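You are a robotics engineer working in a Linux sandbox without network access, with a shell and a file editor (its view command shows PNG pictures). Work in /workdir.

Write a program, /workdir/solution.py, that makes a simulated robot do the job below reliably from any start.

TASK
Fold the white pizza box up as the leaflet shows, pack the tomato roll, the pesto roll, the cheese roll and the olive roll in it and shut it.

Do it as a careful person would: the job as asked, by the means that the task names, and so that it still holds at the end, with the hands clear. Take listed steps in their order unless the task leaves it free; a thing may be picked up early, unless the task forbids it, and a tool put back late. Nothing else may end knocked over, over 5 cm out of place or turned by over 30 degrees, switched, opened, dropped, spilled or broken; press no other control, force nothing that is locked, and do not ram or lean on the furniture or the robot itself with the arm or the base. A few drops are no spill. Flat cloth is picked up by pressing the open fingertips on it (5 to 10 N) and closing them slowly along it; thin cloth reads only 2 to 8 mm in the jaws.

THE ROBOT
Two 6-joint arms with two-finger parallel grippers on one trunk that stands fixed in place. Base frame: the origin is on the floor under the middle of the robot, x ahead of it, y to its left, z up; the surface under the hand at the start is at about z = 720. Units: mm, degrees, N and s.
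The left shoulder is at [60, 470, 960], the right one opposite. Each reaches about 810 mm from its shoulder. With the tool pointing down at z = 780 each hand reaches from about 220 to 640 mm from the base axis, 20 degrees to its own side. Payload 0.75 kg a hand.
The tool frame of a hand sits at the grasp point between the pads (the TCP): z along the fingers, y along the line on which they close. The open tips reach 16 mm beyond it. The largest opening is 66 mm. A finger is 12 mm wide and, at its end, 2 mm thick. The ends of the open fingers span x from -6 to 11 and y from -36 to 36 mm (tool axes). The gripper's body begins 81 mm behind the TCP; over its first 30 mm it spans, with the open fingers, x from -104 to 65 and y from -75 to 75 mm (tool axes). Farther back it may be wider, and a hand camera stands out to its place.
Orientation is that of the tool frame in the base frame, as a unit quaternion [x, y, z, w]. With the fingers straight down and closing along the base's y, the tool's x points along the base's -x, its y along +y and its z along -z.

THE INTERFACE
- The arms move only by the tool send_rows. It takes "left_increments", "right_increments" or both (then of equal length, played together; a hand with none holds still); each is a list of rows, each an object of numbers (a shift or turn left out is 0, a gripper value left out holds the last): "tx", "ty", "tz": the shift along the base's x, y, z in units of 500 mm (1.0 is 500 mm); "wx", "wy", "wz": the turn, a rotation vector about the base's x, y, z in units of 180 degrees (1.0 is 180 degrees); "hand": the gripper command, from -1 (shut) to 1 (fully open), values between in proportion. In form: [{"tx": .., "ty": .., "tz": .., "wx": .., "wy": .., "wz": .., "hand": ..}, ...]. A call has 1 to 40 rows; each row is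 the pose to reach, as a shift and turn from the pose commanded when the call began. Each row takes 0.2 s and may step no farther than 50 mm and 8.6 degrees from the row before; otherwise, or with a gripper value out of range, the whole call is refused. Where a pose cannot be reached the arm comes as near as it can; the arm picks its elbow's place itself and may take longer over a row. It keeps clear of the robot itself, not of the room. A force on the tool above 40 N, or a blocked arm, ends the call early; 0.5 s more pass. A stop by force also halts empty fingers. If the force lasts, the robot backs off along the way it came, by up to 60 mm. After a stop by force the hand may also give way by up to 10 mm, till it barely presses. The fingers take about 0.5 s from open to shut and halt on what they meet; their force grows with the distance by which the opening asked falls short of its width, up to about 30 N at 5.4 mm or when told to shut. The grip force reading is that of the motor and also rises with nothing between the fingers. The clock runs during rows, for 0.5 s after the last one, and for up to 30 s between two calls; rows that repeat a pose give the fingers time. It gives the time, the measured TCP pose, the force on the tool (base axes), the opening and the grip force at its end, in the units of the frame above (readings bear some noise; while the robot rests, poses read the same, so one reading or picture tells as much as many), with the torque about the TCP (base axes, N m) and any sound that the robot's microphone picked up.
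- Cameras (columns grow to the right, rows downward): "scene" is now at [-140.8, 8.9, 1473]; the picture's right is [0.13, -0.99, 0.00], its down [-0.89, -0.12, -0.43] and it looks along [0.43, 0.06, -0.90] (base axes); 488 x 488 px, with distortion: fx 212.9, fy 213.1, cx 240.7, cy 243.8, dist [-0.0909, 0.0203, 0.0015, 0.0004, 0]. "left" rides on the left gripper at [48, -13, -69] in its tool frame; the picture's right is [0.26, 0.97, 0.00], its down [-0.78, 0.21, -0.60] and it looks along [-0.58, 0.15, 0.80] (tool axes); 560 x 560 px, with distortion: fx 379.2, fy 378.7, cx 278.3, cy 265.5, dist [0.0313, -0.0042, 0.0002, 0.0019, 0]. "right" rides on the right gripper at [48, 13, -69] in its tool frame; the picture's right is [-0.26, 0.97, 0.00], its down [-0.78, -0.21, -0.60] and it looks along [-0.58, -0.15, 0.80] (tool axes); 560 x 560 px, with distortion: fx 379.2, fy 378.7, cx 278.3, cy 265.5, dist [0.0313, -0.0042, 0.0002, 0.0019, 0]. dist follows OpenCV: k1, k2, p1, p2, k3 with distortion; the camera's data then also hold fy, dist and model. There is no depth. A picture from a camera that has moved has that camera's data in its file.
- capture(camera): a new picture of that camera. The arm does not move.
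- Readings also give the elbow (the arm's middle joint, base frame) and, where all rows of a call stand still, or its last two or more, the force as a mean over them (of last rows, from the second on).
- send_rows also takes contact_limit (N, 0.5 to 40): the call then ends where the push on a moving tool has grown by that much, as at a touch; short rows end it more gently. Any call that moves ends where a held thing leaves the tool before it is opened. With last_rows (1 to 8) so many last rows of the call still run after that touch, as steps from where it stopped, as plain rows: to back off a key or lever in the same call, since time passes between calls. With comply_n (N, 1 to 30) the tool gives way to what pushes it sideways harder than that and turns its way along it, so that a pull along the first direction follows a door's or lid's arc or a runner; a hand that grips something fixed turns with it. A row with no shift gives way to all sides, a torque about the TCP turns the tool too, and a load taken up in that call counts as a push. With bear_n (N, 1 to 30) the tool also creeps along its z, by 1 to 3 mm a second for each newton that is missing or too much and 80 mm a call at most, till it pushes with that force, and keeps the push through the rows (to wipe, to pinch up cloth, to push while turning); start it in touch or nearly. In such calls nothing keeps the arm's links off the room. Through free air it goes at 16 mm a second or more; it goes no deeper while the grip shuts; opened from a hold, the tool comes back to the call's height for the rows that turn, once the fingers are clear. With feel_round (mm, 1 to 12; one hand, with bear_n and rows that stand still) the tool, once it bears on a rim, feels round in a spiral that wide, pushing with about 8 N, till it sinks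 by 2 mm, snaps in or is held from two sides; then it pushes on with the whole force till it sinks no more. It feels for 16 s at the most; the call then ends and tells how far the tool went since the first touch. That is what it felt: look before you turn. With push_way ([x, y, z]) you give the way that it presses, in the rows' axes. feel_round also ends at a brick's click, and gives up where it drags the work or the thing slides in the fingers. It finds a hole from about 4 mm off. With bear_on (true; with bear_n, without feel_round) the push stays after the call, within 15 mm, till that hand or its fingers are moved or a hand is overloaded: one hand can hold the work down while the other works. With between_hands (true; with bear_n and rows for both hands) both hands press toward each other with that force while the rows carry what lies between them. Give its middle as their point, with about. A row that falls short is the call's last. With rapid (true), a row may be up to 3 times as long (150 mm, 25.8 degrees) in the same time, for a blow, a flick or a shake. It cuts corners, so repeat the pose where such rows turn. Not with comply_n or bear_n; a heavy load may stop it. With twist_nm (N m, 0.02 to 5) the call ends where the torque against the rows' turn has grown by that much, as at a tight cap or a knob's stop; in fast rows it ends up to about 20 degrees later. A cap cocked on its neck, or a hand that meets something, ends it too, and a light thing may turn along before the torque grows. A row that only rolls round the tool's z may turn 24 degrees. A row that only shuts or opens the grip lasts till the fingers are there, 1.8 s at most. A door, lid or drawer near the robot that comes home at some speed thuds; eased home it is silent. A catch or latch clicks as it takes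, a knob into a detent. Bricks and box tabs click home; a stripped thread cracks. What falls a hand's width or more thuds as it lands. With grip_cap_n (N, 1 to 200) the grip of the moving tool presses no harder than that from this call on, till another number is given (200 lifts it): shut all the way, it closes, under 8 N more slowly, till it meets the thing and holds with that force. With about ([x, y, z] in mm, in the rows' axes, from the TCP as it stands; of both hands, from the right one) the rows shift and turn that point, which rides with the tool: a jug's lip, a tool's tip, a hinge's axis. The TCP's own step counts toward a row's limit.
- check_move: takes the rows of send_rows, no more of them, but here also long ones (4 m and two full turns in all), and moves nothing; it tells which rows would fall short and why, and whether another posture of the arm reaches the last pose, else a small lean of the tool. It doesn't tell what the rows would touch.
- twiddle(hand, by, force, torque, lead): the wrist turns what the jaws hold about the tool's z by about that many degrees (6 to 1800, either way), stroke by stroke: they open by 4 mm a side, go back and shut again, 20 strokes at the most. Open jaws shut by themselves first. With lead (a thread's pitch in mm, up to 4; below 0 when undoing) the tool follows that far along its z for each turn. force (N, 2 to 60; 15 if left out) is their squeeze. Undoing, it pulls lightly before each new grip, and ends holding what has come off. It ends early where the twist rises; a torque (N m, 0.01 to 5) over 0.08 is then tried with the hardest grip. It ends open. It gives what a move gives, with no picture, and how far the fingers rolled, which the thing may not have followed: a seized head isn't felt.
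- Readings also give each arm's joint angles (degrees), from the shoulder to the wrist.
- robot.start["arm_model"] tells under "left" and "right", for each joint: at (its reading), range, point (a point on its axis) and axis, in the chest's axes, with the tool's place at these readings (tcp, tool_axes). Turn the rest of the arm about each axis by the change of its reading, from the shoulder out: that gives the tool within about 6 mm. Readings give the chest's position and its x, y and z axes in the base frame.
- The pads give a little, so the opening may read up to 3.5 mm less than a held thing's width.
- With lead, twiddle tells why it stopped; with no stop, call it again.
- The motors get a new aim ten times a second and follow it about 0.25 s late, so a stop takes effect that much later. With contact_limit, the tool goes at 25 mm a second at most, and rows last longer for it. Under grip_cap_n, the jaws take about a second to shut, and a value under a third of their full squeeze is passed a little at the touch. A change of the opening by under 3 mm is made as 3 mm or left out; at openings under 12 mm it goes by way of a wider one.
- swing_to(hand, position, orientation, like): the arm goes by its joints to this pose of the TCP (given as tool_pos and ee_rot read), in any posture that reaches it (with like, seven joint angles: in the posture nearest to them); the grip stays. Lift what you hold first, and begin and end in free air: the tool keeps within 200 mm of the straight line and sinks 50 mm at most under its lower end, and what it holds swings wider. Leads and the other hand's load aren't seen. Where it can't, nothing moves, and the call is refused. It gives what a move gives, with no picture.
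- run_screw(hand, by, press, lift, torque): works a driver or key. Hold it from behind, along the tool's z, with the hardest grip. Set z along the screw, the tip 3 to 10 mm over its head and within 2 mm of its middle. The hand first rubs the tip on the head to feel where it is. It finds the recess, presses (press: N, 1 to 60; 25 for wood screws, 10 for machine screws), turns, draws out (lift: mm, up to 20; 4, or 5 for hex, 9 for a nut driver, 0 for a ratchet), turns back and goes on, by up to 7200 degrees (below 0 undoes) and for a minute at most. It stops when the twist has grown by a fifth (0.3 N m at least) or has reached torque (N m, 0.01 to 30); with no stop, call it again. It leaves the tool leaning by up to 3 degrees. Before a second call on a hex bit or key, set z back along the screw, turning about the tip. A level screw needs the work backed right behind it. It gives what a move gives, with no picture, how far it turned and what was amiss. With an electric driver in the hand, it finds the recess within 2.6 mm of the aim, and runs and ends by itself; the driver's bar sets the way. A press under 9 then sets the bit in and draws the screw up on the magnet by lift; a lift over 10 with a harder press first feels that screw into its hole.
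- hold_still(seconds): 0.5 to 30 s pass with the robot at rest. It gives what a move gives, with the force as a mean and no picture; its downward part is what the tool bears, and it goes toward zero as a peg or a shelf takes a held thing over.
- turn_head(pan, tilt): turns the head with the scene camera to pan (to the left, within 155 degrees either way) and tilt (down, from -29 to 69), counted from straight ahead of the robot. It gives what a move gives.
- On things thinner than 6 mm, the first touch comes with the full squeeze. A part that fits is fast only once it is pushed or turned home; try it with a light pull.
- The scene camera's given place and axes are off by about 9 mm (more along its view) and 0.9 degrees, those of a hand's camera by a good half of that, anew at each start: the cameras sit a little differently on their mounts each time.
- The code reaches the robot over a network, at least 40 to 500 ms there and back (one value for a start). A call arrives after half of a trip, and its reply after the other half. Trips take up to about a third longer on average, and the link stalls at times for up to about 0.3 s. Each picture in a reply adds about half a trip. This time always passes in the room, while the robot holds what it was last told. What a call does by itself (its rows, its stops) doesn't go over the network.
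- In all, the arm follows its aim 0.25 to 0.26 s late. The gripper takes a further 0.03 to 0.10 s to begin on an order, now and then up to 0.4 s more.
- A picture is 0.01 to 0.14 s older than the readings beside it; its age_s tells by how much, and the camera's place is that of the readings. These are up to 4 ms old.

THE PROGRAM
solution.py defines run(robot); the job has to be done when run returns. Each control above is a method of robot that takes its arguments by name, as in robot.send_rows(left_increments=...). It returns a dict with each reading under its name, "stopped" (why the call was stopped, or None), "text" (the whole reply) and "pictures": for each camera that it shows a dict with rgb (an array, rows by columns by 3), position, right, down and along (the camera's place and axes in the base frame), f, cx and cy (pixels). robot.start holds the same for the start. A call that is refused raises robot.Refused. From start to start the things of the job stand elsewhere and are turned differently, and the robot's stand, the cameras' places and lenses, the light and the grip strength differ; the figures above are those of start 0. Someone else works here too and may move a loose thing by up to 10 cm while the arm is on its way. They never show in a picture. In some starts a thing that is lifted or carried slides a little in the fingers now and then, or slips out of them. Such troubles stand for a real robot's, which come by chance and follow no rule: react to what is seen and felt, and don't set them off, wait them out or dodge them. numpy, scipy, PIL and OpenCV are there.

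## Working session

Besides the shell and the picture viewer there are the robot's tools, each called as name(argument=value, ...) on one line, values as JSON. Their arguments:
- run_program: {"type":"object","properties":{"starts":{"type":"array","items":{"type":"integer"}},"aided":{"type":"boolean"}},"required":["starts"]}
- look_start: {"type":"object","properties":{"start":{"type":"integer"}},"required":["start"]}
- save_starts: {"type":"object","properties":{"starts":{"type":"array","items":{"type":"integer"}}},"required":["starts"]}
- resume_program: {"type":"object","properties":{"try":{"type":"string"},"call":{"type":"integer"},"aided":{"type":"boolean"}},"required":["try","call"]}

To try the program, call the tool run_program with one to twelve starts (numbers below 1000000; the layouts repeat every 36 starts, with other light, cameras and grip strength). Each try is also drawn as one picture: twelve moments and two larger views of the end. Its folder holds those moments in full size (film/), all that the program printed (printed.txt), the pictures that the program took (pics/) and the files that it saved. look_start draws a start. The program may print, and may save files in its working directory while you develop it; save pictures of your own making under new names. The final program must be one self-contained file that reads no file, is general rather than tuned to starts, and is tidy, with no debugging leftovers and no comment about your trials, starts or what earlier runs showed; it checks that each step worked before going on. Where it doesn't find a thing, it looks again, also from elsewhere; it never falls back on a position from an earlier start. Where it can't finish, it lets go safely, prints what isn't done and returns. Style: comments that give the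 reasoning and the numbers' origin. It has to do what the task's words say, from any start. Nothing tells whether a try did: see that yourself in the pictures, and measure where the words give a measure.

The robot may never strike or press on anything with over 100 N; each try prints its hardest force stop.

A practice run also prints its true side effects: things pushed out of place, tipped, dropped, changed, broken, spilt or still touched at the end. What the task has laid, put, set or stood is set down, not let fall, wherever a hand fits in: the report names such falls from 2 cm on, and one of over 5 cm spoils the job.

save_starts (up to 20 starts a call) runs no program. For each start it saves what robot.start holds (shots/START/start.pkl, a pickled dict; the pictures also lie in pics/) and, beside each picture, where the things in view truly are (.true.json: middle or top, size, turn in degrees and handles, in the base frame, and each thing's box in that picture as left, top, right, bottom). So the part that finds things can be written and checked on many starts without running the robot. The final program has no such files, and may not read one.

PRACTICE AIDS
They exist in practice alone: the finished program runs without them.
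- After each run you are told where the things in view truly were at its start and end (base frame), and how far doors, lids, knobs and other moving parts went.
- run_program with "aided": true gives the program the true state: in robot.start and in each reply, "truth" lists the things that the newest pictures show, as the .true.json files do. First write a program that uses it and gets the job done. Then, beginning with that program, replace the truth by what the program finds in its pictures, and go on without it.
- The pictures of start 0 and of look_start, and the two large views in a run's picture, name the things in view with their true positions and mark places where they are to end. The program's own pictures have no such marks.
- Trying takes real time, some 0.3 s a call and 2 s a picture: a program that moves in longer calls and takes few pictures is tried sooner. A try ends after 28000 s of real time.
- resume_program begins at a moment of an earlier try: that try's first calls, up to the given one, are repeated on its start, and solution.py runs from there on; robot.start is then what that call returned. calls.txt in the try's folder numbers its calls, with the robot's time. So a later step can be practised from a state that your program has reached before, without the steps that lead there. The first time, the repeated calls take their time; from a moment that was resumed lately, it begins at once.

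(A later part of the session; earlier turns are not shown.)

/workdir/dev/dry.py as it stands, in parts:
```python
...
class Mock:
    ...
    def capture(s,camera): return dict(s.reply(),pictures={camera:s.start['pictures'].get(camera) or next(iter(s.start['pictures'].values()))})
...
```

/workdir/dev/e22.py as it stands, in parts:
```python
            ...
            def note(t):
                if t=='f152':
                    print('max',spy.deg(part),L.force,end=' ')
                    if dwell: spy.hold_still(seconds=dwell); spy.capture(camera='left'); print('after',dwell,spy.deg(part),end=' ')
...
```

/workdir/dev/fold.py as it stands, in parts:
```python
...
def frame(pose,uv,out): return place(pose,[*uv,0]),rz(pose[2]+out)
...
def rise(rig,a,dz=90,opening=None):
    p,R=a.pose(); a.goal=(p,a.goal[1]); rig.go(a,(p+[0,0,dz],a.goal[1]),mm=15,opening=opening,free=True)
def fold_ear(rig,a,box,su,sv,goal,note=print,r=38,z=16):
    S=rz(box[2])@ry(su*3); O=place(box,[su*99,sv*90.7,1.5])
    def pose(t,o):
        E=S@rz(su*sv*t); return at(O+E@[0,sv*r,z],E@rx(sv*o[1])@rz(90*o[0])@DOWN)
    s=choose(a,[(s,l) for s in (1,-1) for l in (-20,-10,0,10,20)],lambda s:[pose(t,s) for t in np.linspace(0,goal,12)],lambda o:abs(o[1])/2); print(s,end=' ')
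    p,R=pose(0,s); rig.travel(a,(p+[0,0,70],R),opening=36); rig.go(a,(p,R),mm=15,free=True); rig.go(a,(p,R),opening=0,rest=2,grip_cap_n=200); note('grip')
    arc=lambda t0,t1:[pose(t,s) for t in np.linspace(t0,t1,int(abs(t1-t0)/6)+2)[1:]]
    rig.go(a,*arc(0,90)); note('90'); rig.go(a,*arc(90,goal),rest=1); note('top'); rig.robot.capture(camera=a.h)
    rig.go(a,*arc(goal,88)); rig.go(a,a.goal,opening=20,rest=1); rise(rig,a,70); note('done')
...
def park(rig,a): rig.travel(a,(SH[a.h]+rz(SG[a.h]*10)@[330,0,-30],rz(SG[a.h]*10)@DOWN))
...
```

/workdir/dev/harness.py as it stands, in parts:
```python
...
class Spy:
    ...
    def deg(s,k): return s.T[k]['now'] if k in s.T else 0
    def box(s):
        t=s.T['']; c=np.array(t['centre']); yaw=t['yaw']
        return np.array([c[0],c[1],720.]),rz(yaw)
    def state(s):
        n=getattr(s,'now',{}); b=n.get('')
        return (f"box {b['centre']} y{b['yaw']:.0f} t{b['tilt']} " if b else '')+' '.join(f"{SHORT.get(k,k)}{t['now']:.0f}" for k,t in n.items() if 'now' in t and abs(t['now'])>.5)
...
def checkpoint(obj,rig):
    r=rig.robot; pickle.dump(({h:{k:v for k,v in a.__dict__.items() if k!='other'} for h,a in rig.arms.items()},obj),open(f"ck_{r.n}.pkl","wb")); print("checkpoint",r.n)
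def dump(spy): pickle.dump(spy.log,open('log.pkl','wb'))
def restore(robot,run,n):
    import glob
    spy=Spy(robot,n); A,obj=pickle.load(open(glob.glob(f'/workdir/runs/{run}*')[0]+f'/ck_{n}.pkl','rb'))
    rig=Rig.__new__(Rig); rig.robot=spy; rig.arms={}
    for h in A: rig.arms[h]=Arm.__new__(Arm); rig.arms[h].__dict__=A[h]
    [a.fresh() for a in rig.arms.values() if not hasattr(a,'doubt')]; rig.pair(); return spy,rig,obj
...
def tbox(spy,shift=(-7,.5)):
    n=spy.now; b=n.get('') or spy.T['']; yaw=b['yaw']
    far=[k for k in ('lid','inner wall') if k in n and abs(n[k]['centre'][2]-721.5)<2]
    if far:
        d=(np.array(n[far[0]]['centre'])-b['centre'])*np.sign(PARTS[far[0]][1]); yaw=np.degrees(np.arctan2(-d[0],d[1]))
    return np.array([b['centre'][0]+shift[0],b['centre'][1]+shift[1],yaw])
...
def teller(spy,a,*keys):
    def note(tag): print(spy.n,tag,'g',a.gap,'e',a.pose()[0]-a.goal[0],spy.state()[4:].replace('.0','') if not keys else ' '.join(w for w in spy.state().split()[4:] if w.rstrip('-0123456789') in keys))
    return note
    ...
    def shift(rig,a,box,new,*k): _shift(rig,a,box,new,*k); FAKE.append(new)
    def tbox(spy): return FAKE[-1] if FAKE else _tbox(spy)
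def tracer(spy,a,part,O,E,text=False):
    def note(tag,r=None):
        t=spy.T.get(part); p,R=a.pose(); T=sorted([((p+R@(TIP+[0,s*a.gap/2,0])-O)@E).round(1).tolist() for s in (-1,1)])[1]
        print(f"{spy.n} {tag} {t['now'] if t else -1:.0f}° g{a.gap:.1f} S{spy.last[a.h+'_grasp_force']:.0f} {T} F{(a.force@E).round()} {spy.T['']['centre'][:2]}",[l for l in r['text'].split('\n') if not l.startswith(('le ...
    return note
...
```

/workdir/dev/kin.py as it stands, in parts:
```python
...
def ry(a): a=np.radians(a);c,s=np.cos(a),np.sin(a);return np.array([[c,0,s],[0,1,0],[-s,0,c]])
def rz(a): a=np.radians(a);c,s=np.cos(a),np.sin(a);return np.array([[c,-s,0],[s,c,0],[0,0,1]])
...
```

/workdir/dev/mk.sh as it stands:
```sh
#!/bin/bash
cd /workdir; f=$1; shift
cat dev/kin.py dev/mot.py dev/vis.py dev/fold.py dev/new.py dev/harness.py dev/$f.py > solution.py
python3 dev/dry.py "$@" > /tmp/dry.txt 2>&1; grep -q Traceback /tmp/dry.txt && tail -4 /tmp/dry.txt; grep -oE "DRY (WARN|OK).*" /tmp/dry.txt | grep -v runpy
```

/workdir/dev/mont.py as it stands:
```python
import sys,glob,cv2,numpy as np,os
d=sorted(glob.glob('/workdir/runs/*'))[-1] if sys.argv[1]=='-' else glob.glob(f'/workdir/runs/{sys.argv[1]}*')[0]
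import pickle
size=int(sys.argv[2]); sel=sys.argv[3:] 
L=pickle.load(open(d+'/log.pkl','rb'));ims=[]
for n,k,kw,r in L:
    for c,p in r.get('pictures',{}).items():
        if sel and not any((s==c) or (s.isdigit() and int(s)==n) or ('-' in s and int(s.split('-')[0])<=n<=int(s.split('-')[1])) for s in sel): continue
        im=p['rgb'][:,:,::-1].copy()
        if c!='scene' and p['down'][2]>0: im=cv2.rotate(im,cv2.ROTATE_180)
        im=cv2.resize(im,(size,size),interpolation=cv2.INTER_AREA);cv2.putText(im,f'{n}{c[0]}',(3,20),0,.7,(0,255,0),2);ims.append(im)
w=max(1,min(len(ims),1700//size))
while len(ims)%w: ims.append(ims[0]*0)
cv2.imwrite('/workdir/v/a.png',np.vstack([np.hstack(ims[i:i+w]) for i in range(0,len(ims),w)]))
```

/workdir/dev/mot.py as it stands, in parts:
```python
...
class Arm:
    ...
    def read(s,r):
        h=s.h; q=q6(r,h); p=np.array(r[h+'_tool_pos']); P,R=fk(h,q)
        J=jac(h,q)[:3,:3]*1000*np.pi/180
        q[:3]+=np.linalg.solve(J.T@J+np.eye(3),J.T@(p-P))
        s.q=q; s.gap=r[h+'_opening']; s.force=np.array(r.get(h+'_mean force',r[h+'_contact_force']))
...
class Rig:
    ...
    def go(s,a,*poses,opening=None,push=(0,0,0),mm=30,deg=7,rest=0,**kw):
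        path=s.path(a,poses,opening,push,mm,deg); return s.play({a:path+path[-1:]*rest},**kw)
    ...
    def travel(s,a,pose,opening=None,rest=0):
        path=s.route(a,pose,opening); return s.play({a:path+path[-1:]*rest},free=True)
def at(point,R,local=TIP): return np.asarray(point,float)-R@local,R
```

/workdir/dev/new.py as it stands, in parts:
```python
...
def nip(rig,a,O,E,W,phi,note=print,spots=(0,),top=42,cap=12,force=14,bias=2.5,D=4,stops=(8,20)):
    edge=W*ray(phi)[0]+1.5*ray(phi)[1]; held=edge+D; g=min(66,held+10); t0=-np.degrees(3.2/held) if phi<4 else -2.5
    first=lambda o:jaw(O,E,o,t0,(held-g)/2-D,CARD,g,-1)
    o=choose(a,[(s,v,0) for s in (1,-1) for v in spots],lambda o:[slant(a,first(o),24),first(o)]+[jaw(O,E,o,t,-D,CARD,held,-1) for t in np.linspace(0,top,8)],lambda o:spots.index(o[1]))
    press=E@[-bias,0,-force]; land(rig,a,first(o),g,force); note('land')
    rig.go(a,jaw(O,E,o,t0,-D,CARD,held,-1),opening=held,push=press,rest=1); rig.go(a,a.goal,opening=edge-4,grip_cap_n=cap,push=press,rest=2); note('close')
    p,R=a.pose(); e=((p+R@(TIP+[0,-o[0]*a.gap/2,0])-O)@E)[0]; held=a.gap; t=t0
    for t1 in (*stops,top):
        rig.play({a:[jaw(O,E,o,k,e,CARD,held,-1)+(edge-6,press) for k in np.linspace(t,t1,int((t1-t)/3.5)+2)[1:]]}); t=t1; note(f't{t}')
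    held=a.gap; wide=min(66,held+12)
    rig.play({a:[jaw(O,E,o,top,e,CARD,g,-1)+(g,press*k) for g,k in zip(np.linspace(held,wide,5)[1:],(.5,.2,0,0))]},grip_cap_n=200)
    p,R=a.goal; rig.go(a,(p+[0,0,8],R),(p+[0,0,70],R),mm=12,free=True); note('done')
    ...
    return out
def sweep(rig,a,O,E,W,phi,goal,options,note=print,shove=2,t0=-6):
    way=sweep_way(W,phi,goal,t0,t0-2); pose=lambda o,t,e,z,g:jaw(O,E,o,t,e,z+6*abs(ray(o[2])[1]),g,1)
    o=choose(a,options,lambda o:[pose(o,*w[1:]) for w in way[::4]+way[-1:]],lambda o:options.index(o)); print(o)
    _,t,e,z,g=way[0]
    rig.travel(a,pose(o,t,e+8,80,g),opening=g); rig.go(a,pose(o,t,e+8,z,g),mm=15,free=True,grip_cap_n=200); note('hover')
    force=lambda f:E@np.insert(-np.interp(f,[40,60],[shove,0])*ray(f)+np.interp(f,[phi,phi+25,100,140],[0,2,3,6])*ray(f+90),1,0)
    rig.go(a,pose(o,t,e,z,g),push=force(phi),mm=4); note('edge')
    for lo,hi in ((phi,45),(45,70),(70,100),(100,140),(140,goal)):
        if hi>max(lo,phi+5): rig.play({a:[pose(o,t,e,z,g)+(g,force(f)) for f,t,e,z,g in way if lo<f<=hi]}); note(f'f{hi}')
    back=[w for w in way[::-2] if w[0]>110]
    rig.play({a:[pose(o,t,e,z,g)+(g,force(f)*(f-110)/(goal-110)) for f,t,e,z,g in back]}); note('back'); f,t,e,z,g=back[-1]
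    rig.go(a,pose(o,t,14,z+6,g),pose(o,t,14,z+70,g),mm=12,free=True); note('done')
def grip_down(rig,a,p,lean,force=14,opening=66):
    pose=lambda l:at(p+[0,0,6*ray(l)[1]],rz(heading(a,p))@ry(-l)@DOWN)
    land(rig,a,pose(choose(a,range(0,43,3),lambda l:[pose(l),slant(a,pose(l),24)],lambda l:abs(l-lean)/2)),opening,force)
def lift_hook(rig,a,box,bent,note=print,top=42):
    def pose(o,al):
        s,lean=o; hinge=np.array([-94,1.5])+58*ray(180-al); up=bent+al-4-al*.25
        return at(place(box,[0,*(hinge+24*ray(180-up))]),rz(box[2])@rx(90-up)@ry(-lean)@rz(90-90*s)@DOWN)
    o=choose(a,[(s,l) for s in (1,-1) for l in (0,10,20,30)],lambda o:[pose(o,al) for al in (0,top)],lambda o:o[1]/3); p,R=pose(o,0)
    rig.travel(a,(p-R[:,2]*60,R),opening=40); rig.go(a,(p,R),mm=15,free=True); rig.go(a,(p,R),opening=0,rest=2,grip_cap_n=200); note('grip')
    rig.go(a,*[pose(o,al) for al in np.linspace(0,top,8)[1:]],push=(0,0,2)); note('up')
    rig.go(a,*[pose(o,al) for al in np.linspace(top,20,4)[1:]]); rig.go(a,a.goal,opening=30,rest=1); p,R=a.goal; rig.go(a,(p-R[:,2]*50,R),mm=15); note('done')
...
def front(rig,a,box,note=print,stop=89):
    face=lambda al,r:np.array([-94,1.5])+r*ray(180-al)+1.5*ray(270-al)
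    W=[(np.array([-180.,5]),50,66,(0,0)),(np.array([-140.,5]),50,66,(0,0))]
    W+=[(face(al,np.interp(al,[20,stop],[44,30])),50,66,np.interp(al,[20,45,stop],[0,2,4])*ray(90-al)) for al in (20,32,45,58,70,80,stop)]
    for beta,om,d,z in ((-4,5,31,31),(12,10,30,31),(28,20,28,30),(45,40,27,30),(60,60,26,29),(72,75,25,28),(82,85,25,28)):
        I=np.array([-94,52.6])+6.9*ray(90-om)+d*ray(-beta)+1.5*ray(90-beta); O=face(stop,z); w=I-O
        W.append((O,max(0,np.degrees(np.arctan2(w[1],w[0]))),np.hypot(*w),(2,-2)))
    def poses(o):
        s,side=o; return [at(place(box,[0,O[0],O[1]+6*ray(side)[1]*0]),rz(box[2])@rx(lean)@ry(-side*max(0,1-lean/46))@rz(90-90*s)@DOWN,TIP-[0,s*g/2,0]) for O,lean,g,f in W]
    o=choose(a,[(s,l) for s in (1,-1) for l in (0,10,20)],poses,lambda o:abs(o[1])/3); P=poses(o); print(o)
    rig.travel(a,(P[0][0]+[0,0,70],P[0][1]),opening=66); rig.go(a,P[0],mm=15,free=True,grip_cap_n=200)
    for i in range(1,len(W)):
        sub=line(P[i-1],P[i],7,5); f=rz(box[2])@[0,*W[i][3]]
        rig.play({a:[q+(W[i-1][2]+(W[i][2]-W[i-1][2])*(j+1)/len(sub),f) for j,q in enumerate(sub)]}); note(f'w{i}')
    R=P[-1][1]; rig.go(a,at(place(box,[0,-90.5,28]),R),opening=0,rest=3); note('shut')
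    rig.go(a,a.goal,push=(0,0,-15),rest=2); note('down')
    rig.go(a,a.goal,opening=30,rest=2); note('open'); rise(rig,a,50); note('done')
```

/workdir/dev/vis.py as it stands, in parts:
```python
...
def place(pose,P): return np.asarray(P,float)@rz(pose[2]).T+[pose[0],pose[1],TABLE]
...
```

resume_program(try="039_start35", call=107, aided=true)

```text
start 35: the program ran to its end; ended at 400 s after 46 calls; force stops 0; side effects: pizza box front is still touched; pizza box roll is still touched; pizza box inner is still touched; picture: runs/045_start35/film.png
truly, at the start (base frame, mm): white pizza box middle [417.0, 109.0, 721.0], turned 4.0 degrees; tomato roll middle [300.0, -289.0, 742.0], turned 177.0 degrees; white pizza box inside top [417.0, 111.0, 723.0], turned 4.0 degrees; pesto roll middle [390.0, -294.0, 742.0], turned -103.0 degrees; cheese roll middle [306.0, -193.0, 742.0], turned -23.0 degrees; olive roll middle [396.0, -198.0, 742.0], turned 57.0 degrees; white pizza box left side middle [293.0, 100.0, 721.0], turned to 0.0 degrees (shut 90.0, open 0.0); white pizza box left front ear middle [302.0, -19.0, 721.0], turned to -0.0 degrees (shut 90.0, open 0.0); white pizza box front wall middle [426.0, -10.0, 721.0], turned to -0.0 degrees (shut 90.0, open 0.0); white pizza box wall top middle [428.0, -39.0, 721.0], turned to -0.0 degrees (shut 90.0, open 0.0); white pizza box inner wall middle [430.0, -67.0, 721.0], turned to -0.0 degrees (shut 90.0, open 0.0); white pizza box left back ear middle [284.0, 219.0, 721.0], turned to 0.0 degrees (shut 90.0, open 0.0); white pizza box back wall middle [409.0, 229.0, 721.0], turned to -0.0 degrees (shut 90.0, open 0.0); serving board middle [348.0, -243.0, 726.0], turned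 177.0 degrees; white pizza box right side middle [542.0, 119.0, 721.0], turned to 0.0 degrees (shut 90.0, open 0.0); white pizza box right front ear middle [550.0, -1.0, 721.0], turned to -0.0 degrees (shut 90.0, open 0.0)
truly, at the end (base frame, mm): white pizza box middle [393.0, 263.0, 722.0], turned -2.0 degrees; tomato roll middle [300.0, -289.0, 742.0], turned 177.0 degrees; white pizza box inside top [393.0, 265.0, 723.0], turned -2.0 degrees; pesto roll middle [390.0, -294.0, 742.0], turned -103.0 degrees; cheese roll middle [306.0, -193.0, 742.0], turned -23.0 degrees; olive roll middle [396.0, -198.0, 742.0], turned 57.0 degrees; white pizza box wall top middle [387.0, 114.0, 721.0], turned to -0.0 degrees (shut 90.0, open 0.0); white pizza box front wall middle [388.0, 143.0, 721.0], turned to -0.0 degrees (shut 90.0, open 0.0); white pizza box inner wall middle [385.0, 86.0, 721.0], turned to 0.1 degrees (shut 90.0, open 0.0); white pizza box left front ear middle [263.0, 148.0, 722.0], turned to 0.7 degrees (shut 90.0, open 0.0); white pizza box right side middle [493.0, 259.0, 747.0], turned to 88.4 degrees (shut 90.0, open 0.0); white pizza box right front ear middle [494.0, 139.0, 747.0], turned to -13.1 degrees (shut 90.0, open 0.0); white pizza box left side middle [268.0, 268.0, 722.0], turned to 0.0 degrees (shut 90.0, open 0.0); white pizza box right back ear middle [504.0, 377.0, 747.0], turned to -13.1 degrees (shut 90.0, open 0.0); white pizza box back wall middle [398.0, 383.0, 722.0], turned to -0.0 degrees (shut 90.0, open 0.0); white pizza box left back ear middle [274.0, 387.0, 722.0], turned to 0.0 degrees (shut 90.0, open 0.0)
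truly, parts that move: white pizza box left side turns from 90 (shut) to 0 (open) degrees: 0 at the start, 0 to 0 on the way, 0 at the end; white pizza box left front ear turns from 90 (shut) to 0 (open) degrees: -0 at the start, -0 to 0.8 on the way, 0.7 at the end; white pizza box front wall turns from 90 (shut) to 0 (open) degrees: -0 at the start, -0 to 0.8 on the way, -0 at the end; white pizza box wall top turns from 90 (shut) to 0 (open) degrees: -0 at the start, -0 to -0 on the way, -0 at the end; white pizza box inner wall turns from 90 (shut) to 0 (open) degrees: -0 at the start, -0 to 0.1 on the way, 0.1 at the end; white pizza box left back ear turns from 90 (shut) to 0 (open) degrees: 0 at the start, 0 to 0 on the way, 0 at the end; white pizza box back wall turns from 90 (shut) to 0 (open) degrees: -0 at the start, -1.2 to -0 on the way, -0 at the end; white pizza box right side turns from 90 (shut) to 0 (open) degrees: 0 at the start, 0 to 147.9 on the way, 88.4 at the end
(1, -20, 0)
max 139.5 [11.8 -2.9 18.3] box [393.0, 263.0, 722.0] y-2 t0 LFE1 RS76 RFE-1 RBE-1
box [393.0, 263.0, 722.0] y-2 t0 LFE1 RS76 RFE-1 RBE-1
(1, -20, 0)
max 140.2 [10.3 -1.2 17.1] box [393.0, 263.0, 722.0] y-2 t0 LFE1 RS80 RFE-1 RBE-1
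box [393.0, 263.0, 722.0] y-2 t0 LFE1 RS80 RFE-1 RBE-1
(1, -20, 0)
max 141.6 [12.9 -4.3 17.8] after 8 147.1 box [393.0, 263.0, 722.0] y-2 t0 RS87 LFE1 RFE-11 RBE-11
box [393.0, 263.0, 722.0] y-2 t0 RS87 LFE1 RFE-11 RBE-11
(1, -20, 0)
max 145.1 [15.1 -4.8 17.2] after 30 147.9 box [393.0, 263.0, 722.0] y-2 t0 LFE1 RS88 RFE-13 RBE-13
box [393.0, 263.0, 722.0] y-2 t0 LFE1 RS88 RFE-13 RBE-13
```

```bash
cd /workdir && cat dev/e14.py dev/e19.py && python3 - <<'E'
import re
s=open('dev/new.py').read()
s=s.replace("def sweep(rig,a,O,E,W,phi,goal,options,note=print,shove=2,t0=-6):","def sweep(rig,a,O,E,W,phi,goal,options,note=print,shove=2,t0=-6,dwell=10):")
s=s.replace("    back=[w for w in way[::-2] if w[0]>110]","    rig.robot.hold_still(seconds=dwell); note('dwell')\n    back=[w for w in way[::-2] if w[0]>110]")
s=s.replace("    held=a.gap; wide=min(66,held+12)","    rig.robot.hold_still(seconds=2); held=a.gap; wide=min(66,held+12)")
s=s.replace("push=(0,0,2)); note('up')","push=(0,0,2),rest=12); note('up')")
open('dev/new.py','w').write(s)
s=open('dev/fold.py').read()
s=s.replace("def fold_ear(rig,a,box,su,sv,goal,note=print,r=38,z=16):\n    S=rz(box[2])@ry(su*3)","def fold_ear(rig,a,box,su,sv,goal,note=print,r=42,z=28,t0=-10):\n    S=rz(box[2])@ry(su*1)")
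s=s.replace("p,R=pose(0,s); rig.travel(a,(p+[0,0,70],R),opening=36)","p,R=pose(t0,s); rig.travel(a,(p+[0,0,60],R),opening=40)")
s=s.replace("rig.go(a,*arc(0,90)); note('90'); rig.go(a,*arc(90,goal),rest=1); note('top'); rig.robot.capture(camera=a.h)","rig.go(a,*arc(t0,goal),rest=1); note('top'); rig.robot.hold_still(seconds=6); note('dwell')")
s=s.replace("np.linspace(0,goal,12)","np.linspace(t0,goal,12)")
open('dev/fold.py','w').write(s)
E
```

```text
def run(robot):
    spy,rig,b=restore(robot,'019',177); L=rig.arms['left']; R=rig.arms['right']; quiet=lambda t:0
    try:
        for p in ([330,-250,950.],[450,-100,900],[350,-300,850],[420,-150,950]): rig.travel(R,(np.array(p),rz(p[2]-900)@DOWN))
        shift(rig,L,tbox(spy),np.array([412,258,0.]),-1); print(spy.state())
        for su,u in ((-1,70),(1,-55)):
            hold(rig,R,place(tbox(spy),[u,-182,3]),lean=35,opening=30,force=10); teller(spy,R,'y')('hold')
            for sv in (-1,1):
                fold_ear(rig,L,tbox(spy),su,sv,153,quiet); print(spy.state())
            rise(rig,R,60)
        park(rig,R); checkpoint(b,rig)
        for i in range(4):
            phi=spy.T['inner wall']['now']+spy.T['wall top']['now']
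            if phi>8: break
            stroke(rig,L,*frame(tbox(spy),(0,-145.1),-90),56.4,phi,150,noter(spy,L,'wall top')); print(spy.state())
        shift(rig,L,tbox(spy),np.array([415,80,0.]),-1)
        hold(rig,L,place(tbox(spy),[0,35,3]),force=10); checkpoint(b,rig)
        fold_front(rig,R,tbox(spy),phi,teller(spy,R,'FW','WT','IW','LS','LFE')); rise(rig,L,80); spy.capture(camera='left'); print(spy.state(),L.drag,R.drag); checkpoint(b,rig)
    finally: dump(spy)
def run(robot):
    spy,rig,b=restore(robot,'036',36); a=L=rig.arms['left']; R=rig.arms['right']; part='right side'; W=51.2
    try:
        for v,lean,t,shove,down,steps in ((15,35,-3.5,4,3,(8,14,20,30)),(15,35,-3.5,7,3,(24,40)),(45,18,-3.5,5,3,(8,14,20,30)),(45,18,-3.5,5,3,(24,40)),(15,35,-12,5,6,(8,14,20,30))):
            O,E=frame(tbox(spy),(99,0),0); note=tracer(spy,L,part,O,E); o=(1,v,-lean); g=62; print('--',v,lean,t,shove)
            pose=lambda e,z:jaw(O,E,o,t,e,z+6*ray(lean)[1],g,1)
            rig.travel(a,pose(W+8,50),opening=g); rig.go(a,pose(W+8,10),mm=15,free=True,grip_cap_n=200)
            rig.go(a,pose(W+8,0),mm=3,push=(0,0,-down)); rig.go(a,pose(W,0),mm=2,push=E@[-2,0,-down]); rig.go(a,a.goal,push=E@[-shove,0,-down],rest=1); note('edge')
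            force=lambda f:E@np.insert(-shove*ray(f)+1.5*ray(f+90),1,0); lo=0
            for hi in steps:
                rig.play({a:[pose(W*ray(f)[0]+1.5*ray(f)[1],W*ray(f)[1])+(g,force(f)) for f in np.linspace(lo,hi,int((hi-lo)/3)+1)[1:]]}); note(f'f{hi}'); lo=hi
                if spy.T[part]['now']<2: break
            rig.go(a,pose(W+6,W*ray(hi)[1]),pose(W+8,50),mm=15); print('rest',spy.T[part]['now'])
            if spy.T[part]['now']>3: break
    finally: dump(spy)
```

```bash
cd /workdir && cat > dev/pipe.py <<'E'
quiet=lambda t:0
def st_far(spy,rig,L,R):
    O,E=frame(tbox(spy),(99,0),0); sweep(rig,L,O,E,51.2,spy.deg('right side'),152,[(s,v,0) for v in (-20,10) for s in (1,-1)],quiet,dwell=14)
    rise(rig,R,60); park(rig,R); shift(rig,L,tbox(spy),np.array([445,230,0]),1)
def st_near(spy,rig,L,R):
    part='left side'
    for i in range(4):
        O,E=frame(tbox(spy),(-99,0),180); phi=spy.T[part]['now']
        if phi>13: break
        tr=tracer(spy,L,part,O,E); nip(rig,L,O,E,51.2,phi,lambda t:t in ('t42','done') and tr(t),(0,-30),force=13,stops=(20,))
    grip_down(rig,R,place(tbox(spy),[0,-135,3]),35,10); O,E=frame(tbox(spy),(-99,0),180); tr=tracer(spy,L,part,O,E)
    sweep(rig,L,O,E,51.2,phi,152,[(s,v,0) for v in (10,-20) for s in (1,-1)],lambda t:t in ('f152','dwell') and tr(t),dwell=14)
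    rise(rig,R,60); park(rig,R); shift(rig,L,tbox(spy),np.array([412,258,0.]),-1)
def st_ears(spy,rig,L,R):
    for su,u in ((-1,70),(1,-55)):
        grip_down(rig,R,place(tbox(spy),[u,-175,3]),35,10,30)
        for sv in (-1,1):
            S='LR'[su>0]; tell=teller(spy,L,S+'S',S+'FB'[sv>0]+'E'); fold_ear(rig,L,tbox(spy),su,sv,158,lambda t:t[0] in 'td' and tell(t))
        rise(rig,R,60)
    park(rig,R)
def st_nip(spy,rig,L,R):
    part='inner wall'
    for i in range(4):
        O,E=frame(tbox(spy),(0,-152),-90); phi=spy.T[part]['now']
        if phi>13: break
        tr=tracer(spy,L,part,O,E); nip(rig,L,O,E,49.5,phi,lambda t:t in ('t36','done') and tr(t),(0,-15),force=13,stops=(20,),top=36,D=3.5)
    shift(rig,L,tbox(spy),np.array([420,78,0.]),-1); grip_down(rig,L,place(tbox(spy),[0,65,3]),35,10)
def st_hook(spy,rig,L,R):
    tell=teller(spy,R,'FW','WT','IW','LS','LFE'); O,E=frame(tbox(spy),(0,-152),-90)
    sweep(rig,R,O,E,49.5,spy.deg('inner wall'),150,[(s,0,l) for l in (0,10) for s in (1,-1)],lambda t:t[0]=='d' and tell(t),shove=4,dwell=5)
    lift_hook(rig,R,tbox(spy),max(60,spy.deg('inner wall')+spy.deg('wall top')),tell)
def stages(robot,run,n,*steps):
    spy,rig,b=restore(robot,run,n); L=rig.arms['left']; R=rig.arms['right']
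    try:
        for f in steps: f(spy,rig,L,R); print('==',f.__name__,spy.state()); checkpoint(b,rig)
    finally: dump(spy)
E
sed -i 's#dev/harness.py dev/\$f.py#dev/harness.py dev/pipe.py dev/$f.py#' dev/mk.sh
cat > dev/e23.py <<'E'
def run(robot): stages(robot,'039',107,st_far,st_near,st_ears,st_nip,st_hook)
E
dev/mk.sh e23 039 107
```

```text
DRY OK 213 calls 357 s
```

resume_program(try="039_start35", call=107, aided=true)

```text
start 35: the program ran to its end; ended at 616 s after 153 calls; force stops 0; side effects: pizza box is still touched; picture: runs/046_start35/film.png
truly, at the start (base frame, mm): white pizza box middle [417.0, 109.0, 721.0], turned 4.0 degrees; tomato roll middle [300.0, -289.0, 742.0], turned 177.0 degrees; white pizza box inside top [417.0, 111.0, 723.0], turned 4.0 degrees; pesto roll middle [390.0, -294.0, 742.0], turned -103.0 degrees; cheese roll middle [306.0, -193.0, 742.0], turned -23.0 degrees; olive roll middle [396.0, -198.0, 742.0], turned 57.0 degrees; white pizza box left side middle [293.0, 100.0, 721.0], turned to 0.0 degrees (shut 90.0, open 0.0); white pizza box left front ear middle [302.0, -19.0, 721.0], turned to -0.0 degrees (shut 90.0, open 0.0); white pizza box front wall middle [426.0, -10.0, 721.0], turned to -0.0 degrees (shut 90.0, open 0.0); white pizza box wall top middle [428.0, -39.0, 721.0], turned to -0.0 degrees (shut 90.0, open 0.0); white pizza box inner wall middle [430.0, -67.0, 721.0], turned to -0.0 degrees (shut 90.0, open 0.0); white pizza box left back ear middle [284.0, 219.0, 721.0], turned to 0.0 degrees (shut 90.0, open 0.0); white pizza box back wall middle [409.0, 229.0, 721.0], turned to -0.0 degrees (shut 90.0, open 0.0); serving board middle [348.0, -243.0, 726.0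], turned 177.0 degrees; white pizza box right side middle [542.0, 119.0, 721.0], turned to 0.0 degrees (shut 90.0, open 0.0); white pizza box right front ear middle [550.0, -1.0, 721.0], turned to -0.0 degrees (shut 90.0, open 0.0)
truly, at the end (base frame, mm): white pizza box middle [428.0, 81.0, 721.0], turned 1.0 degrees; tomato roll middle [300.0, -289.0, 742.0], turned 177.0 degrees; white pizza box inside top [428.0, 83.0, 723.0], turned 1.0 degrees; pesto roll middle [390.0, -294.0, 742.0], turned -103.0 degrees; cheese roll middle [306.0, -193.0, 742.0], turned -23.0 degrees; olive roll middle [396.0, -198.0, 742.0], turned 57.0 degrees; white pizza box back wall middle [426.0, 201.0, 721.0], turned to 0.0 degrees (shut 90.0, open 0.0); white pizza box inner wall middle [431.0, -65.0, 766.0], turned to 74.9 degrees (shut 90.0, open 0.0); white pizza box left back ear middle [354.0, 171.0, 749.0], turned to 88.1 degrees (shut 90.0, open 0.0); white pizza box wall top middle [431.0, -65.0, 740.0], turned to 0.6 degrees (shut 90.0, open 0.0); white pizza box front wall middle [431.0, -37.0, 730.0], turned to 19.6 degrees (shut 90.0, open 0.0); white pizza box right side middle [529.0, 83.0, 747.0], turned to 87.1 degrees (shut 90.0, open 0.0); white pizza box left side middle [328.0, 79.0, 747.0], turned to 85.8 degrees (shut 90.0, open 0.0); white pizza box right front ear middle [501.0, -9.0, 748.0], turned to 88.1 degrees (shut 90.0, open 0.0); white pizza box lid middle [424.0, 315.0, 721.0], turned to -0.0 degrees (shut 90.0, open 0.0); white pizza box left lid wing middle [309.0, 316.0, 722.0], turned to 0.1 degrees (shut 90.0, open 0.0)
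truly, parts that move: white pizza box left side turns from 90 (shut) to 0 (open) degrees: 0 at the start, 0 to 143.4 on the way, 85.8 at the end; white pizza box left front ear turns from 90 (shut) to 0 (open) degrees: -0 at the start, -20.4 to 150.3 on the way, 87.4 at the end; white pizza box front wall turns from 90 (shut) to 0 (open) degrees: -0 at the start, -1.6 to 42 on the way, 19.6 at the end; white pizza box wall top turns from 90 (shut) to 0 (open) degrees: -0 at the start, -0.4 to 14.4 on the way, 0.6 at the end; white pizza box inner wall turns from 90 (shut) to 0 (open) degrees: -0 at the start, -0 to 145 on the way, 74.9 at the end; white pizza box left back ear turns from 90 (shut) to 0 (open) degrees: 0 at the start, -16.9 to 157.8 on the way, 88.1 at the end; white pizza box back wall turns from 90 (shut) to 0 (open) degrees: -0 at the start, -1.2 to 0.3 on the way, 0 at the end; white pizza box right side turns from 90 (shut) to 0 (open) degrees: 0 at the start, 0 to 145.6 on the way, 87.1 at the end
(1, -20, 0)
== st_far box [452.0, 230.0, 722.0] y0 t0 RS85 RBE-9 RFE-9
checkpoint 126
135 t42 3° g42.2 S0 [31.0, 3.1, 31.4] F[17. -8. 21.] [453.0, 229.0] 
138 done 3° g54.0 S0 [41.6, 0.6, 109.3] F[ 1. -0. -9.] [454.0, 230.0] 
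147 t42 47° g47.1 S8 [33.5, 2.3, 36.0] F[ 22. -10.  26.] [457.0, 229.0] 
150 done 22° g58.9 S0 [43.7, 0.4, 112.8] F[-8.  5. -8.] [458.0, 229.0] 
(-1, -20, 0)
163 f152 140° g41.8 S3 [-33.5, -18.5, 25.4] F[ 17. -11.  21.] [463.0, 228.0] 
164 dwell 143° g41.8 S2 [-33.5, -18.5, 25.4] F[ 17. -11.  21.] [463.0, 228.0] 
== st_near box [419.0, 256.0, 722.0] y-1 t0 LS86 LFE-9 LBE-5 RS85 RFE-9 RBE-9
checkpoint 174
(-1, 20) 183 top g 3.0 e [ 1.1 -4.8  2. ] LFE150 LS84
184 dwell g 3.0 e [ 1.1 -4.8  2. ] LFE150 LS84
187 done g 20.1 e [ 1.5 -0.5 -0.2] LFE88 LS86
(1, 0) 191 top g 2.3 e [ 1.7 -2.7  0.9] LBE158 LS88
192 dwell g 2.3 e [ 1.7 -2.7  0.9] LBE158 LS88
195 done g 20.1 e [0.6 0.7 0.4] LBE88 LS86
(1, 0) 205 top g 2.7 e [-0.9 -1.   0.1] RFE154 RS86
206 dwell g 2.7 e [-0.9 -1.   0.1] RFE154 RS86
209 done g 20.1 e [-0.3 -1.4  0.4] RFE88 RS87
(-1, 0) 213 top g 2.3 e [-0.6 -2.2  0.9] RBE155 RS88
214 dwell g 2.3 e [-0.6 -2.2  0.9] RBE155 RS87
217 done g 20.1 e [1.4 0.2 0.8] RBE88 RS87
== st_ears box [417.0, 249.0, 722.0] y-2 t0 RBE88 RS87 LBE88 RFE88 LS86 LFE87
checkpoint 219
228 t36 34° g47.5 S6 [39.0, -1.2, 32.6] F[ 8.  7. 16.] [417.0, 249.0] 
231 done 14° g59.7 S0 [49.1, -0.8, 109.0] F[-1. -4. -8.] [417.0, 250.0] 
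== st_nip box [426.0, 77.0, 722.0] y0 t0 RBE88 LBE88 RS87 LS86 RFE88 LFE87
checkpoint 242
(-1, 0, 0)
251 dwell g 39.9 e [ 2.9  0.1 -3.9] IW145 WT9 LFE87 LS86
253 done g 39.5 e [2.7 1.8 3.4] IW85 LS86 WT1 FW1 LFE87
256 grip g 2.3 e [ 1.   0.5 -1.9] IW84 LFE87 LS86
257 up g 1.9 e [ 1.  -0.3 -0.8] IW72 FW42 LFE87 LS86
260 done g 30.0 e [0.6 0.9 1.2] IW75 WT1 LFE87 FW20 LS86
== st_hook box [428.0, 81.0, 721.0] y1 t0 IW75 RBE88 LBE88 WT1 LFE87 FW20 RS87 LS86 RFE88
checkpoint 260
```

```bash
cd /workdir && python3 - <<'E'
s=open('dev/new.py').read()
s=s.replace("((-4,5,31,31),(12,10,30,31),(28,20,28,30),(45,40,27,30),(60,60,26,29),(72,75,25,28),(82,85,25,28))","((-4,3,31,30),(12,5,30,29),(28,8,29,28),(45,12,28,27),(60,30,27,26),(72,50,26,25),(82,70,25,25))")
s=s.replace("np.hypot(*w),(2,-2)))","np.hypot(*w),(1,-4)))")
s=s.replace("at(place(box,[0,-90.5,28]),R)","at(place(box,[0,-90.5,25]),R)").replace("push=(0,0,-15),rest=2); note('down')","push=(0,0,-10),rest=2); note('down')")
open('dev/new.py','w').write(s)
E
cat >> dev/pipe.py <<'E'
def st_front(spy,rig,L,R):
    tell=teller(spy,R,'FW','WT','IW','LS','LFE'); front(rig,R,tbox(spy),lambda t:t not in ('w1','w2','w3','w4','w5') and tell(t)); spy.capture(camera='right')
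E
cat > dev/e23.py <<'E'
def run(robot): stages(robot,'046',260,st_front)
E
dev/mk.sh e23 046 260
```

```text
DRY OK 22 calls 26 s
```

resume_program(try="046_start35", call=260, aided=true)

```text
start 35: the program ran to its end; ended at 649 s after 22 calls; force stops 0; side effects: pizza box is still touched; pizza box front is still touched; pizza box inner is still touched; picture: runs/047_start35/film.png
truly, at the start (base frame, mm): white pizza box middle [417.0, 109.0, 721.0], turned 4.0 degrees; tomato roll middle [300.0, -289.0, 742.0], turned 177.0 degrees; white pizza box inside top [417.0, 111.0, 723.0], turned 4.0 degrees; pesto roll middle [390.0, -294.0, 742.0], turned -103.0 degrees; cheese roll middle [306.0, -193.0, 742.0], turned -23.0 degrees; olive roll middle [396.0, -198.0, 742.0], turned 57.0 degrees; white pizza box left side middle [293.0, 100.0, 721.0], turned to 0.0 degrees (shut 90.0, open 0.0); white pizza box left front ear middle [302.0, -19.0, 721.0], turned to -0.0 degrees (shut 90.0, open 0.0); white pizza box front wall middle [426.0, -10.0, 721.0], turned to -0.0 degrees (shut 90.0, open 0.0); white pizza box wall top middle [428.0, -39.0, 721.0], turned to -0.0 degrees (shut 90.0, open 0.0); white pizza box inner wall middle [430.0, -67.0, 721.0], turned to -0.0 degrees (shut 90.0, open 0.0); white pizza box left back ear middle [284.0, 219.0, 721.0], turned to 0.0 degrees (shut 90.0, open 0.0); white pizza box back wall middle [409.0, 229.0, 721.0], turned to -0.0 degrees (shut 90.0, open 0.0); serving board middle [348.0, -243.0, 726.0], turned 177.0 degrees; white pizza box right side middle [542.0, 119.0, 721.0], turned to 0.0 degrees (shut 90.0, open 0.0); white pizza box right front ear middle [550.0,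 -1.0, 721.0], turned to -0.0 degrees (shut 90.0, open 0.0)
truly, at the end (base frame, mm): white pizza box middle [428.0, 65.0, 729.0], turned 1.0 degrees; tomato roll middle [300.0, -289.0, 742.0], turned 177.0 degrees; white pizza box inside top [428.0, 67.0, 730.0], turned 1.0 degrees; pesto roll middle [390.0, -294.0, 742.0], turned -103.0 degrees; cheese roll middle [306.0, -193.0, 742.0], turned -23.0 degrees; olive roll middle [396.0, -198.0, 742.0], turned 57.0 degrees; white pizza box wall top middle [429.0, -26.0, 790.0], turned to 18.6 degrees (shut 90.0, open 0.0); white pizza box inner wall middle [429.0, -2.0, 781.0], turned to 97.2 degrees (shut 90.0, open 0.0); white pizza box front wall middle [429.0, -28.0, 762.0], turned to 87.6 degrees (shut 90.0, open 0.0); white pizza box back wall middle [427.0, 185.0, 721.0], turned to 4.4 degrees (shut 90.0, open 0.0); white pizza box left back ear middle [355.0, 158.0, 749.0], turned to 88.1 degrees (shut 90.0, open 0.0); white pizza box right front ear middle [500.0, -23.0, 762.0], turned to 89.4 degrees (shut 90.0, open 0.0); white pizza box left side middle [328.0, 66.0, 754.0], turned to 86.8 degrees (shut 90.0, open 0.0); white pizza box right side middle [528.0, 69.0, 754.0], turned to 87.2 degrees (shut 90.0, open 0.0); white pizza box lid middle [425.0, 299.0, 721.0], turned to -0.0 degrees (shut 90.0, open 0.0); white pizza box left lid wing middle [310.0, 301.0, 722.0], turned to 0.1 degrees (shut 90.0, open 0.0)
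truly, parts that move: white pizza box left side turns from 90 (shut) to 0 (open) degrees: 0 at the start, 0 to 143.4 on the way, 86.8 at the end; white pizza box left front ear turns from 90 (shut) to 0 (open) degrees: -0 at the start, -20.4 to 150.3 on the way, 89.3 at the end; white pizza box front wall turns from 90 (shut) to 0 (open) degrees: -0 at the start, -1.6 to 90.5 on the way, 87.6 at the end; white pizza box wall top turns from 90 (shut) to 0 (open) degrees: -0 at the start, -0.4 to 38.7 on the way, 18.6 at the end; white pizza box inner wall turns from 90 (shut) to 0 (open) degrees: -0 at the start, -0 to 145 on the way, 97.2 at the end; white pizza box left back ear turns from 90 (shut) to 0 (open) degrees: 0 at the start, -16.9 to 157.8 on the way, 88.1 at the end; white pizza box back wall turns from 90 (shut) to 0 (open) degrees: -0 at the start, -1.2 to 4.4 on the way, 4.4 at the end; white pizza box right side turns from 90 (shut) to 0 (open) degrees: 0 at the start, 0 to 145.6 on the way, 87.2 at the end
(1, 0)
268 w6 g 66.1 e [2.4 0.6 2.2] IW75 WT1 FW73 LFE87 LS86
269 w7 g 66.1 e [2.4 1.1 3.4] IW75 WT1 FW84 LFE89 LS86
270 w8 g 66.1 e [1.1 0.8 1. ] WT1 IW75 FW90 LFE90 LS86
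271 w9 g 46.4 e [ 0.3 -0.6 -4.6] WT2 IW94 FW86 LFE89 LS86
272 w10 g 41.4 e [-0.6 -1.1 -5.5] WT3 IW109 FW84 LFE89 LS86
STOPPED stopped in row 2 (right hand): the held thing left the tool; the commanded pose is now the measured one
273 w11 g 34.6 e [0. 0. 0.] WT3 IW122 FW86 LFE89 LS87
274 w12 g 27.7 e [-2.3 -0.1 -6.2] WT7 IW134 FW90 LFE90 LS88
275 w13 g 22.8 e [-2.2  1.7 -4.4] WT11 IW136 FW90 LFE90 LS88
276 w14 g 20.5 e [-2.3  2.7 -3. ] IW135 WT16 FW90 LFE90 LS88
277 w15 g 17.9 e [-2.5  3.2 -2.5] IW132 WT25 FW90 LFE90 LS89
278 shut g 15.2 e [-2.3  3.3 -0.6] IW130 FW90 WT34 LFE90 LS89
279 down g 14.4 e [-2.5  3.  -1.5] IW128 FW90 WT39 LFE90 LS89
280 open g 30.0 e [ -5.1  -3.5 -11.8] FW89 IW126 WT25 LFE90 LS89
281 done g 30.8 e [-1.5 -2.3 -9.6] WT19 IW103 FW87 LFE89 LS87
== st_front box [428.0, 65.0, 729.0] y1 t4 WT19 IW98 FW88 BW4 RBE88 LBE88 LFE89 RFE89 LS87 RS87
checkpoint 282
```

```bash
cd /workdir && for r in 019 020 021 022 023 024 025; do echo == $r; grep -E "WT|IW" runs/$r*/printed.txt | cut -c1-170 | head -8; done; python3 dev/mont.py 047 560
```

```text
== 019
== 020
== 021
== 022
== 023
box [372.0, 314.0, 722.0] y21 t0 IW13 RFE76 LFE61 RS80 LS80 RBE78
box [371.0, 318.0, 722.0] y21 t0 IW23 RFE76 LFE61 RS80 LS80 RBE78
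box [369.0, 322.0, 722.0] y21 t0 IW31 RFE76 LFE61 RS80 LS80 RBE78
box [419.0, 80.0, 722.0] y0 t0 LFE61 LS80 IW31 RFE76 LBE-1 RS80 RBE78
271 w1 g 12.2 e [-2.2 -2.8  4. ] [419, 80, 721] y0 t0 IW31 RBE78 LS80 RS80 LFE61 LBE-1
272 w2 g 18.6 e [ 0.4 -5.1  1.8] [420, 80, 721] y1 t0 IW66 WT11 FW8 RBE78 LFE61 LS80 RS80 RFE76 LBE-1
273 w3 g 35.7 e [-0.2 -4.4  1. ] [420, 80, 721] y1 t0 IW71 WT12 FW17 LFE61 RBE78 LS80 RS80 RFE76 LBE-1
274 w4 g 44.8 e [-1.4 -3.2  4.4] [420, 80, 721] y1 t0 IW58 WT5 FW10 LFE61 RBE78 LS80 RS80 RFE76 LBE-1
== 024
box [413.0, 270.0, 722.0] y4 t0 IW15 RFE76 LFE72 RS80 LS80 RBE78 LBE79
255 w1 g 0.0 e [-0.6 -1.  -1.5] IW14 LS80 LFE72
256 w2 g 0.0 e [ 0.7 -0.  -0.6] IW24 WT4 FW3 LS80 LFE72
257 w3 g 0.0 e [0.6 2.3 2.4] IW28 WT8 FW9 LS80 LFE72
258 w4 g 0.0 e [ 0.4  0.7 -1. ] IW29 WT8 FW15 LFE72 LS80
259 w5 g 0.0 e [ 0.4  0.1 -0.6] IW30 WT9 FW24 LFE72 LS80
260 w6 g 0.0 e [0.1 0.7 0.2] IW30 WT9 FW35 LFE72 LS80
261 w7 g 19.8 e [ 0.2  0.  -1.2] IW29 WT9 FW53 LFE77 LS76
== 025
```

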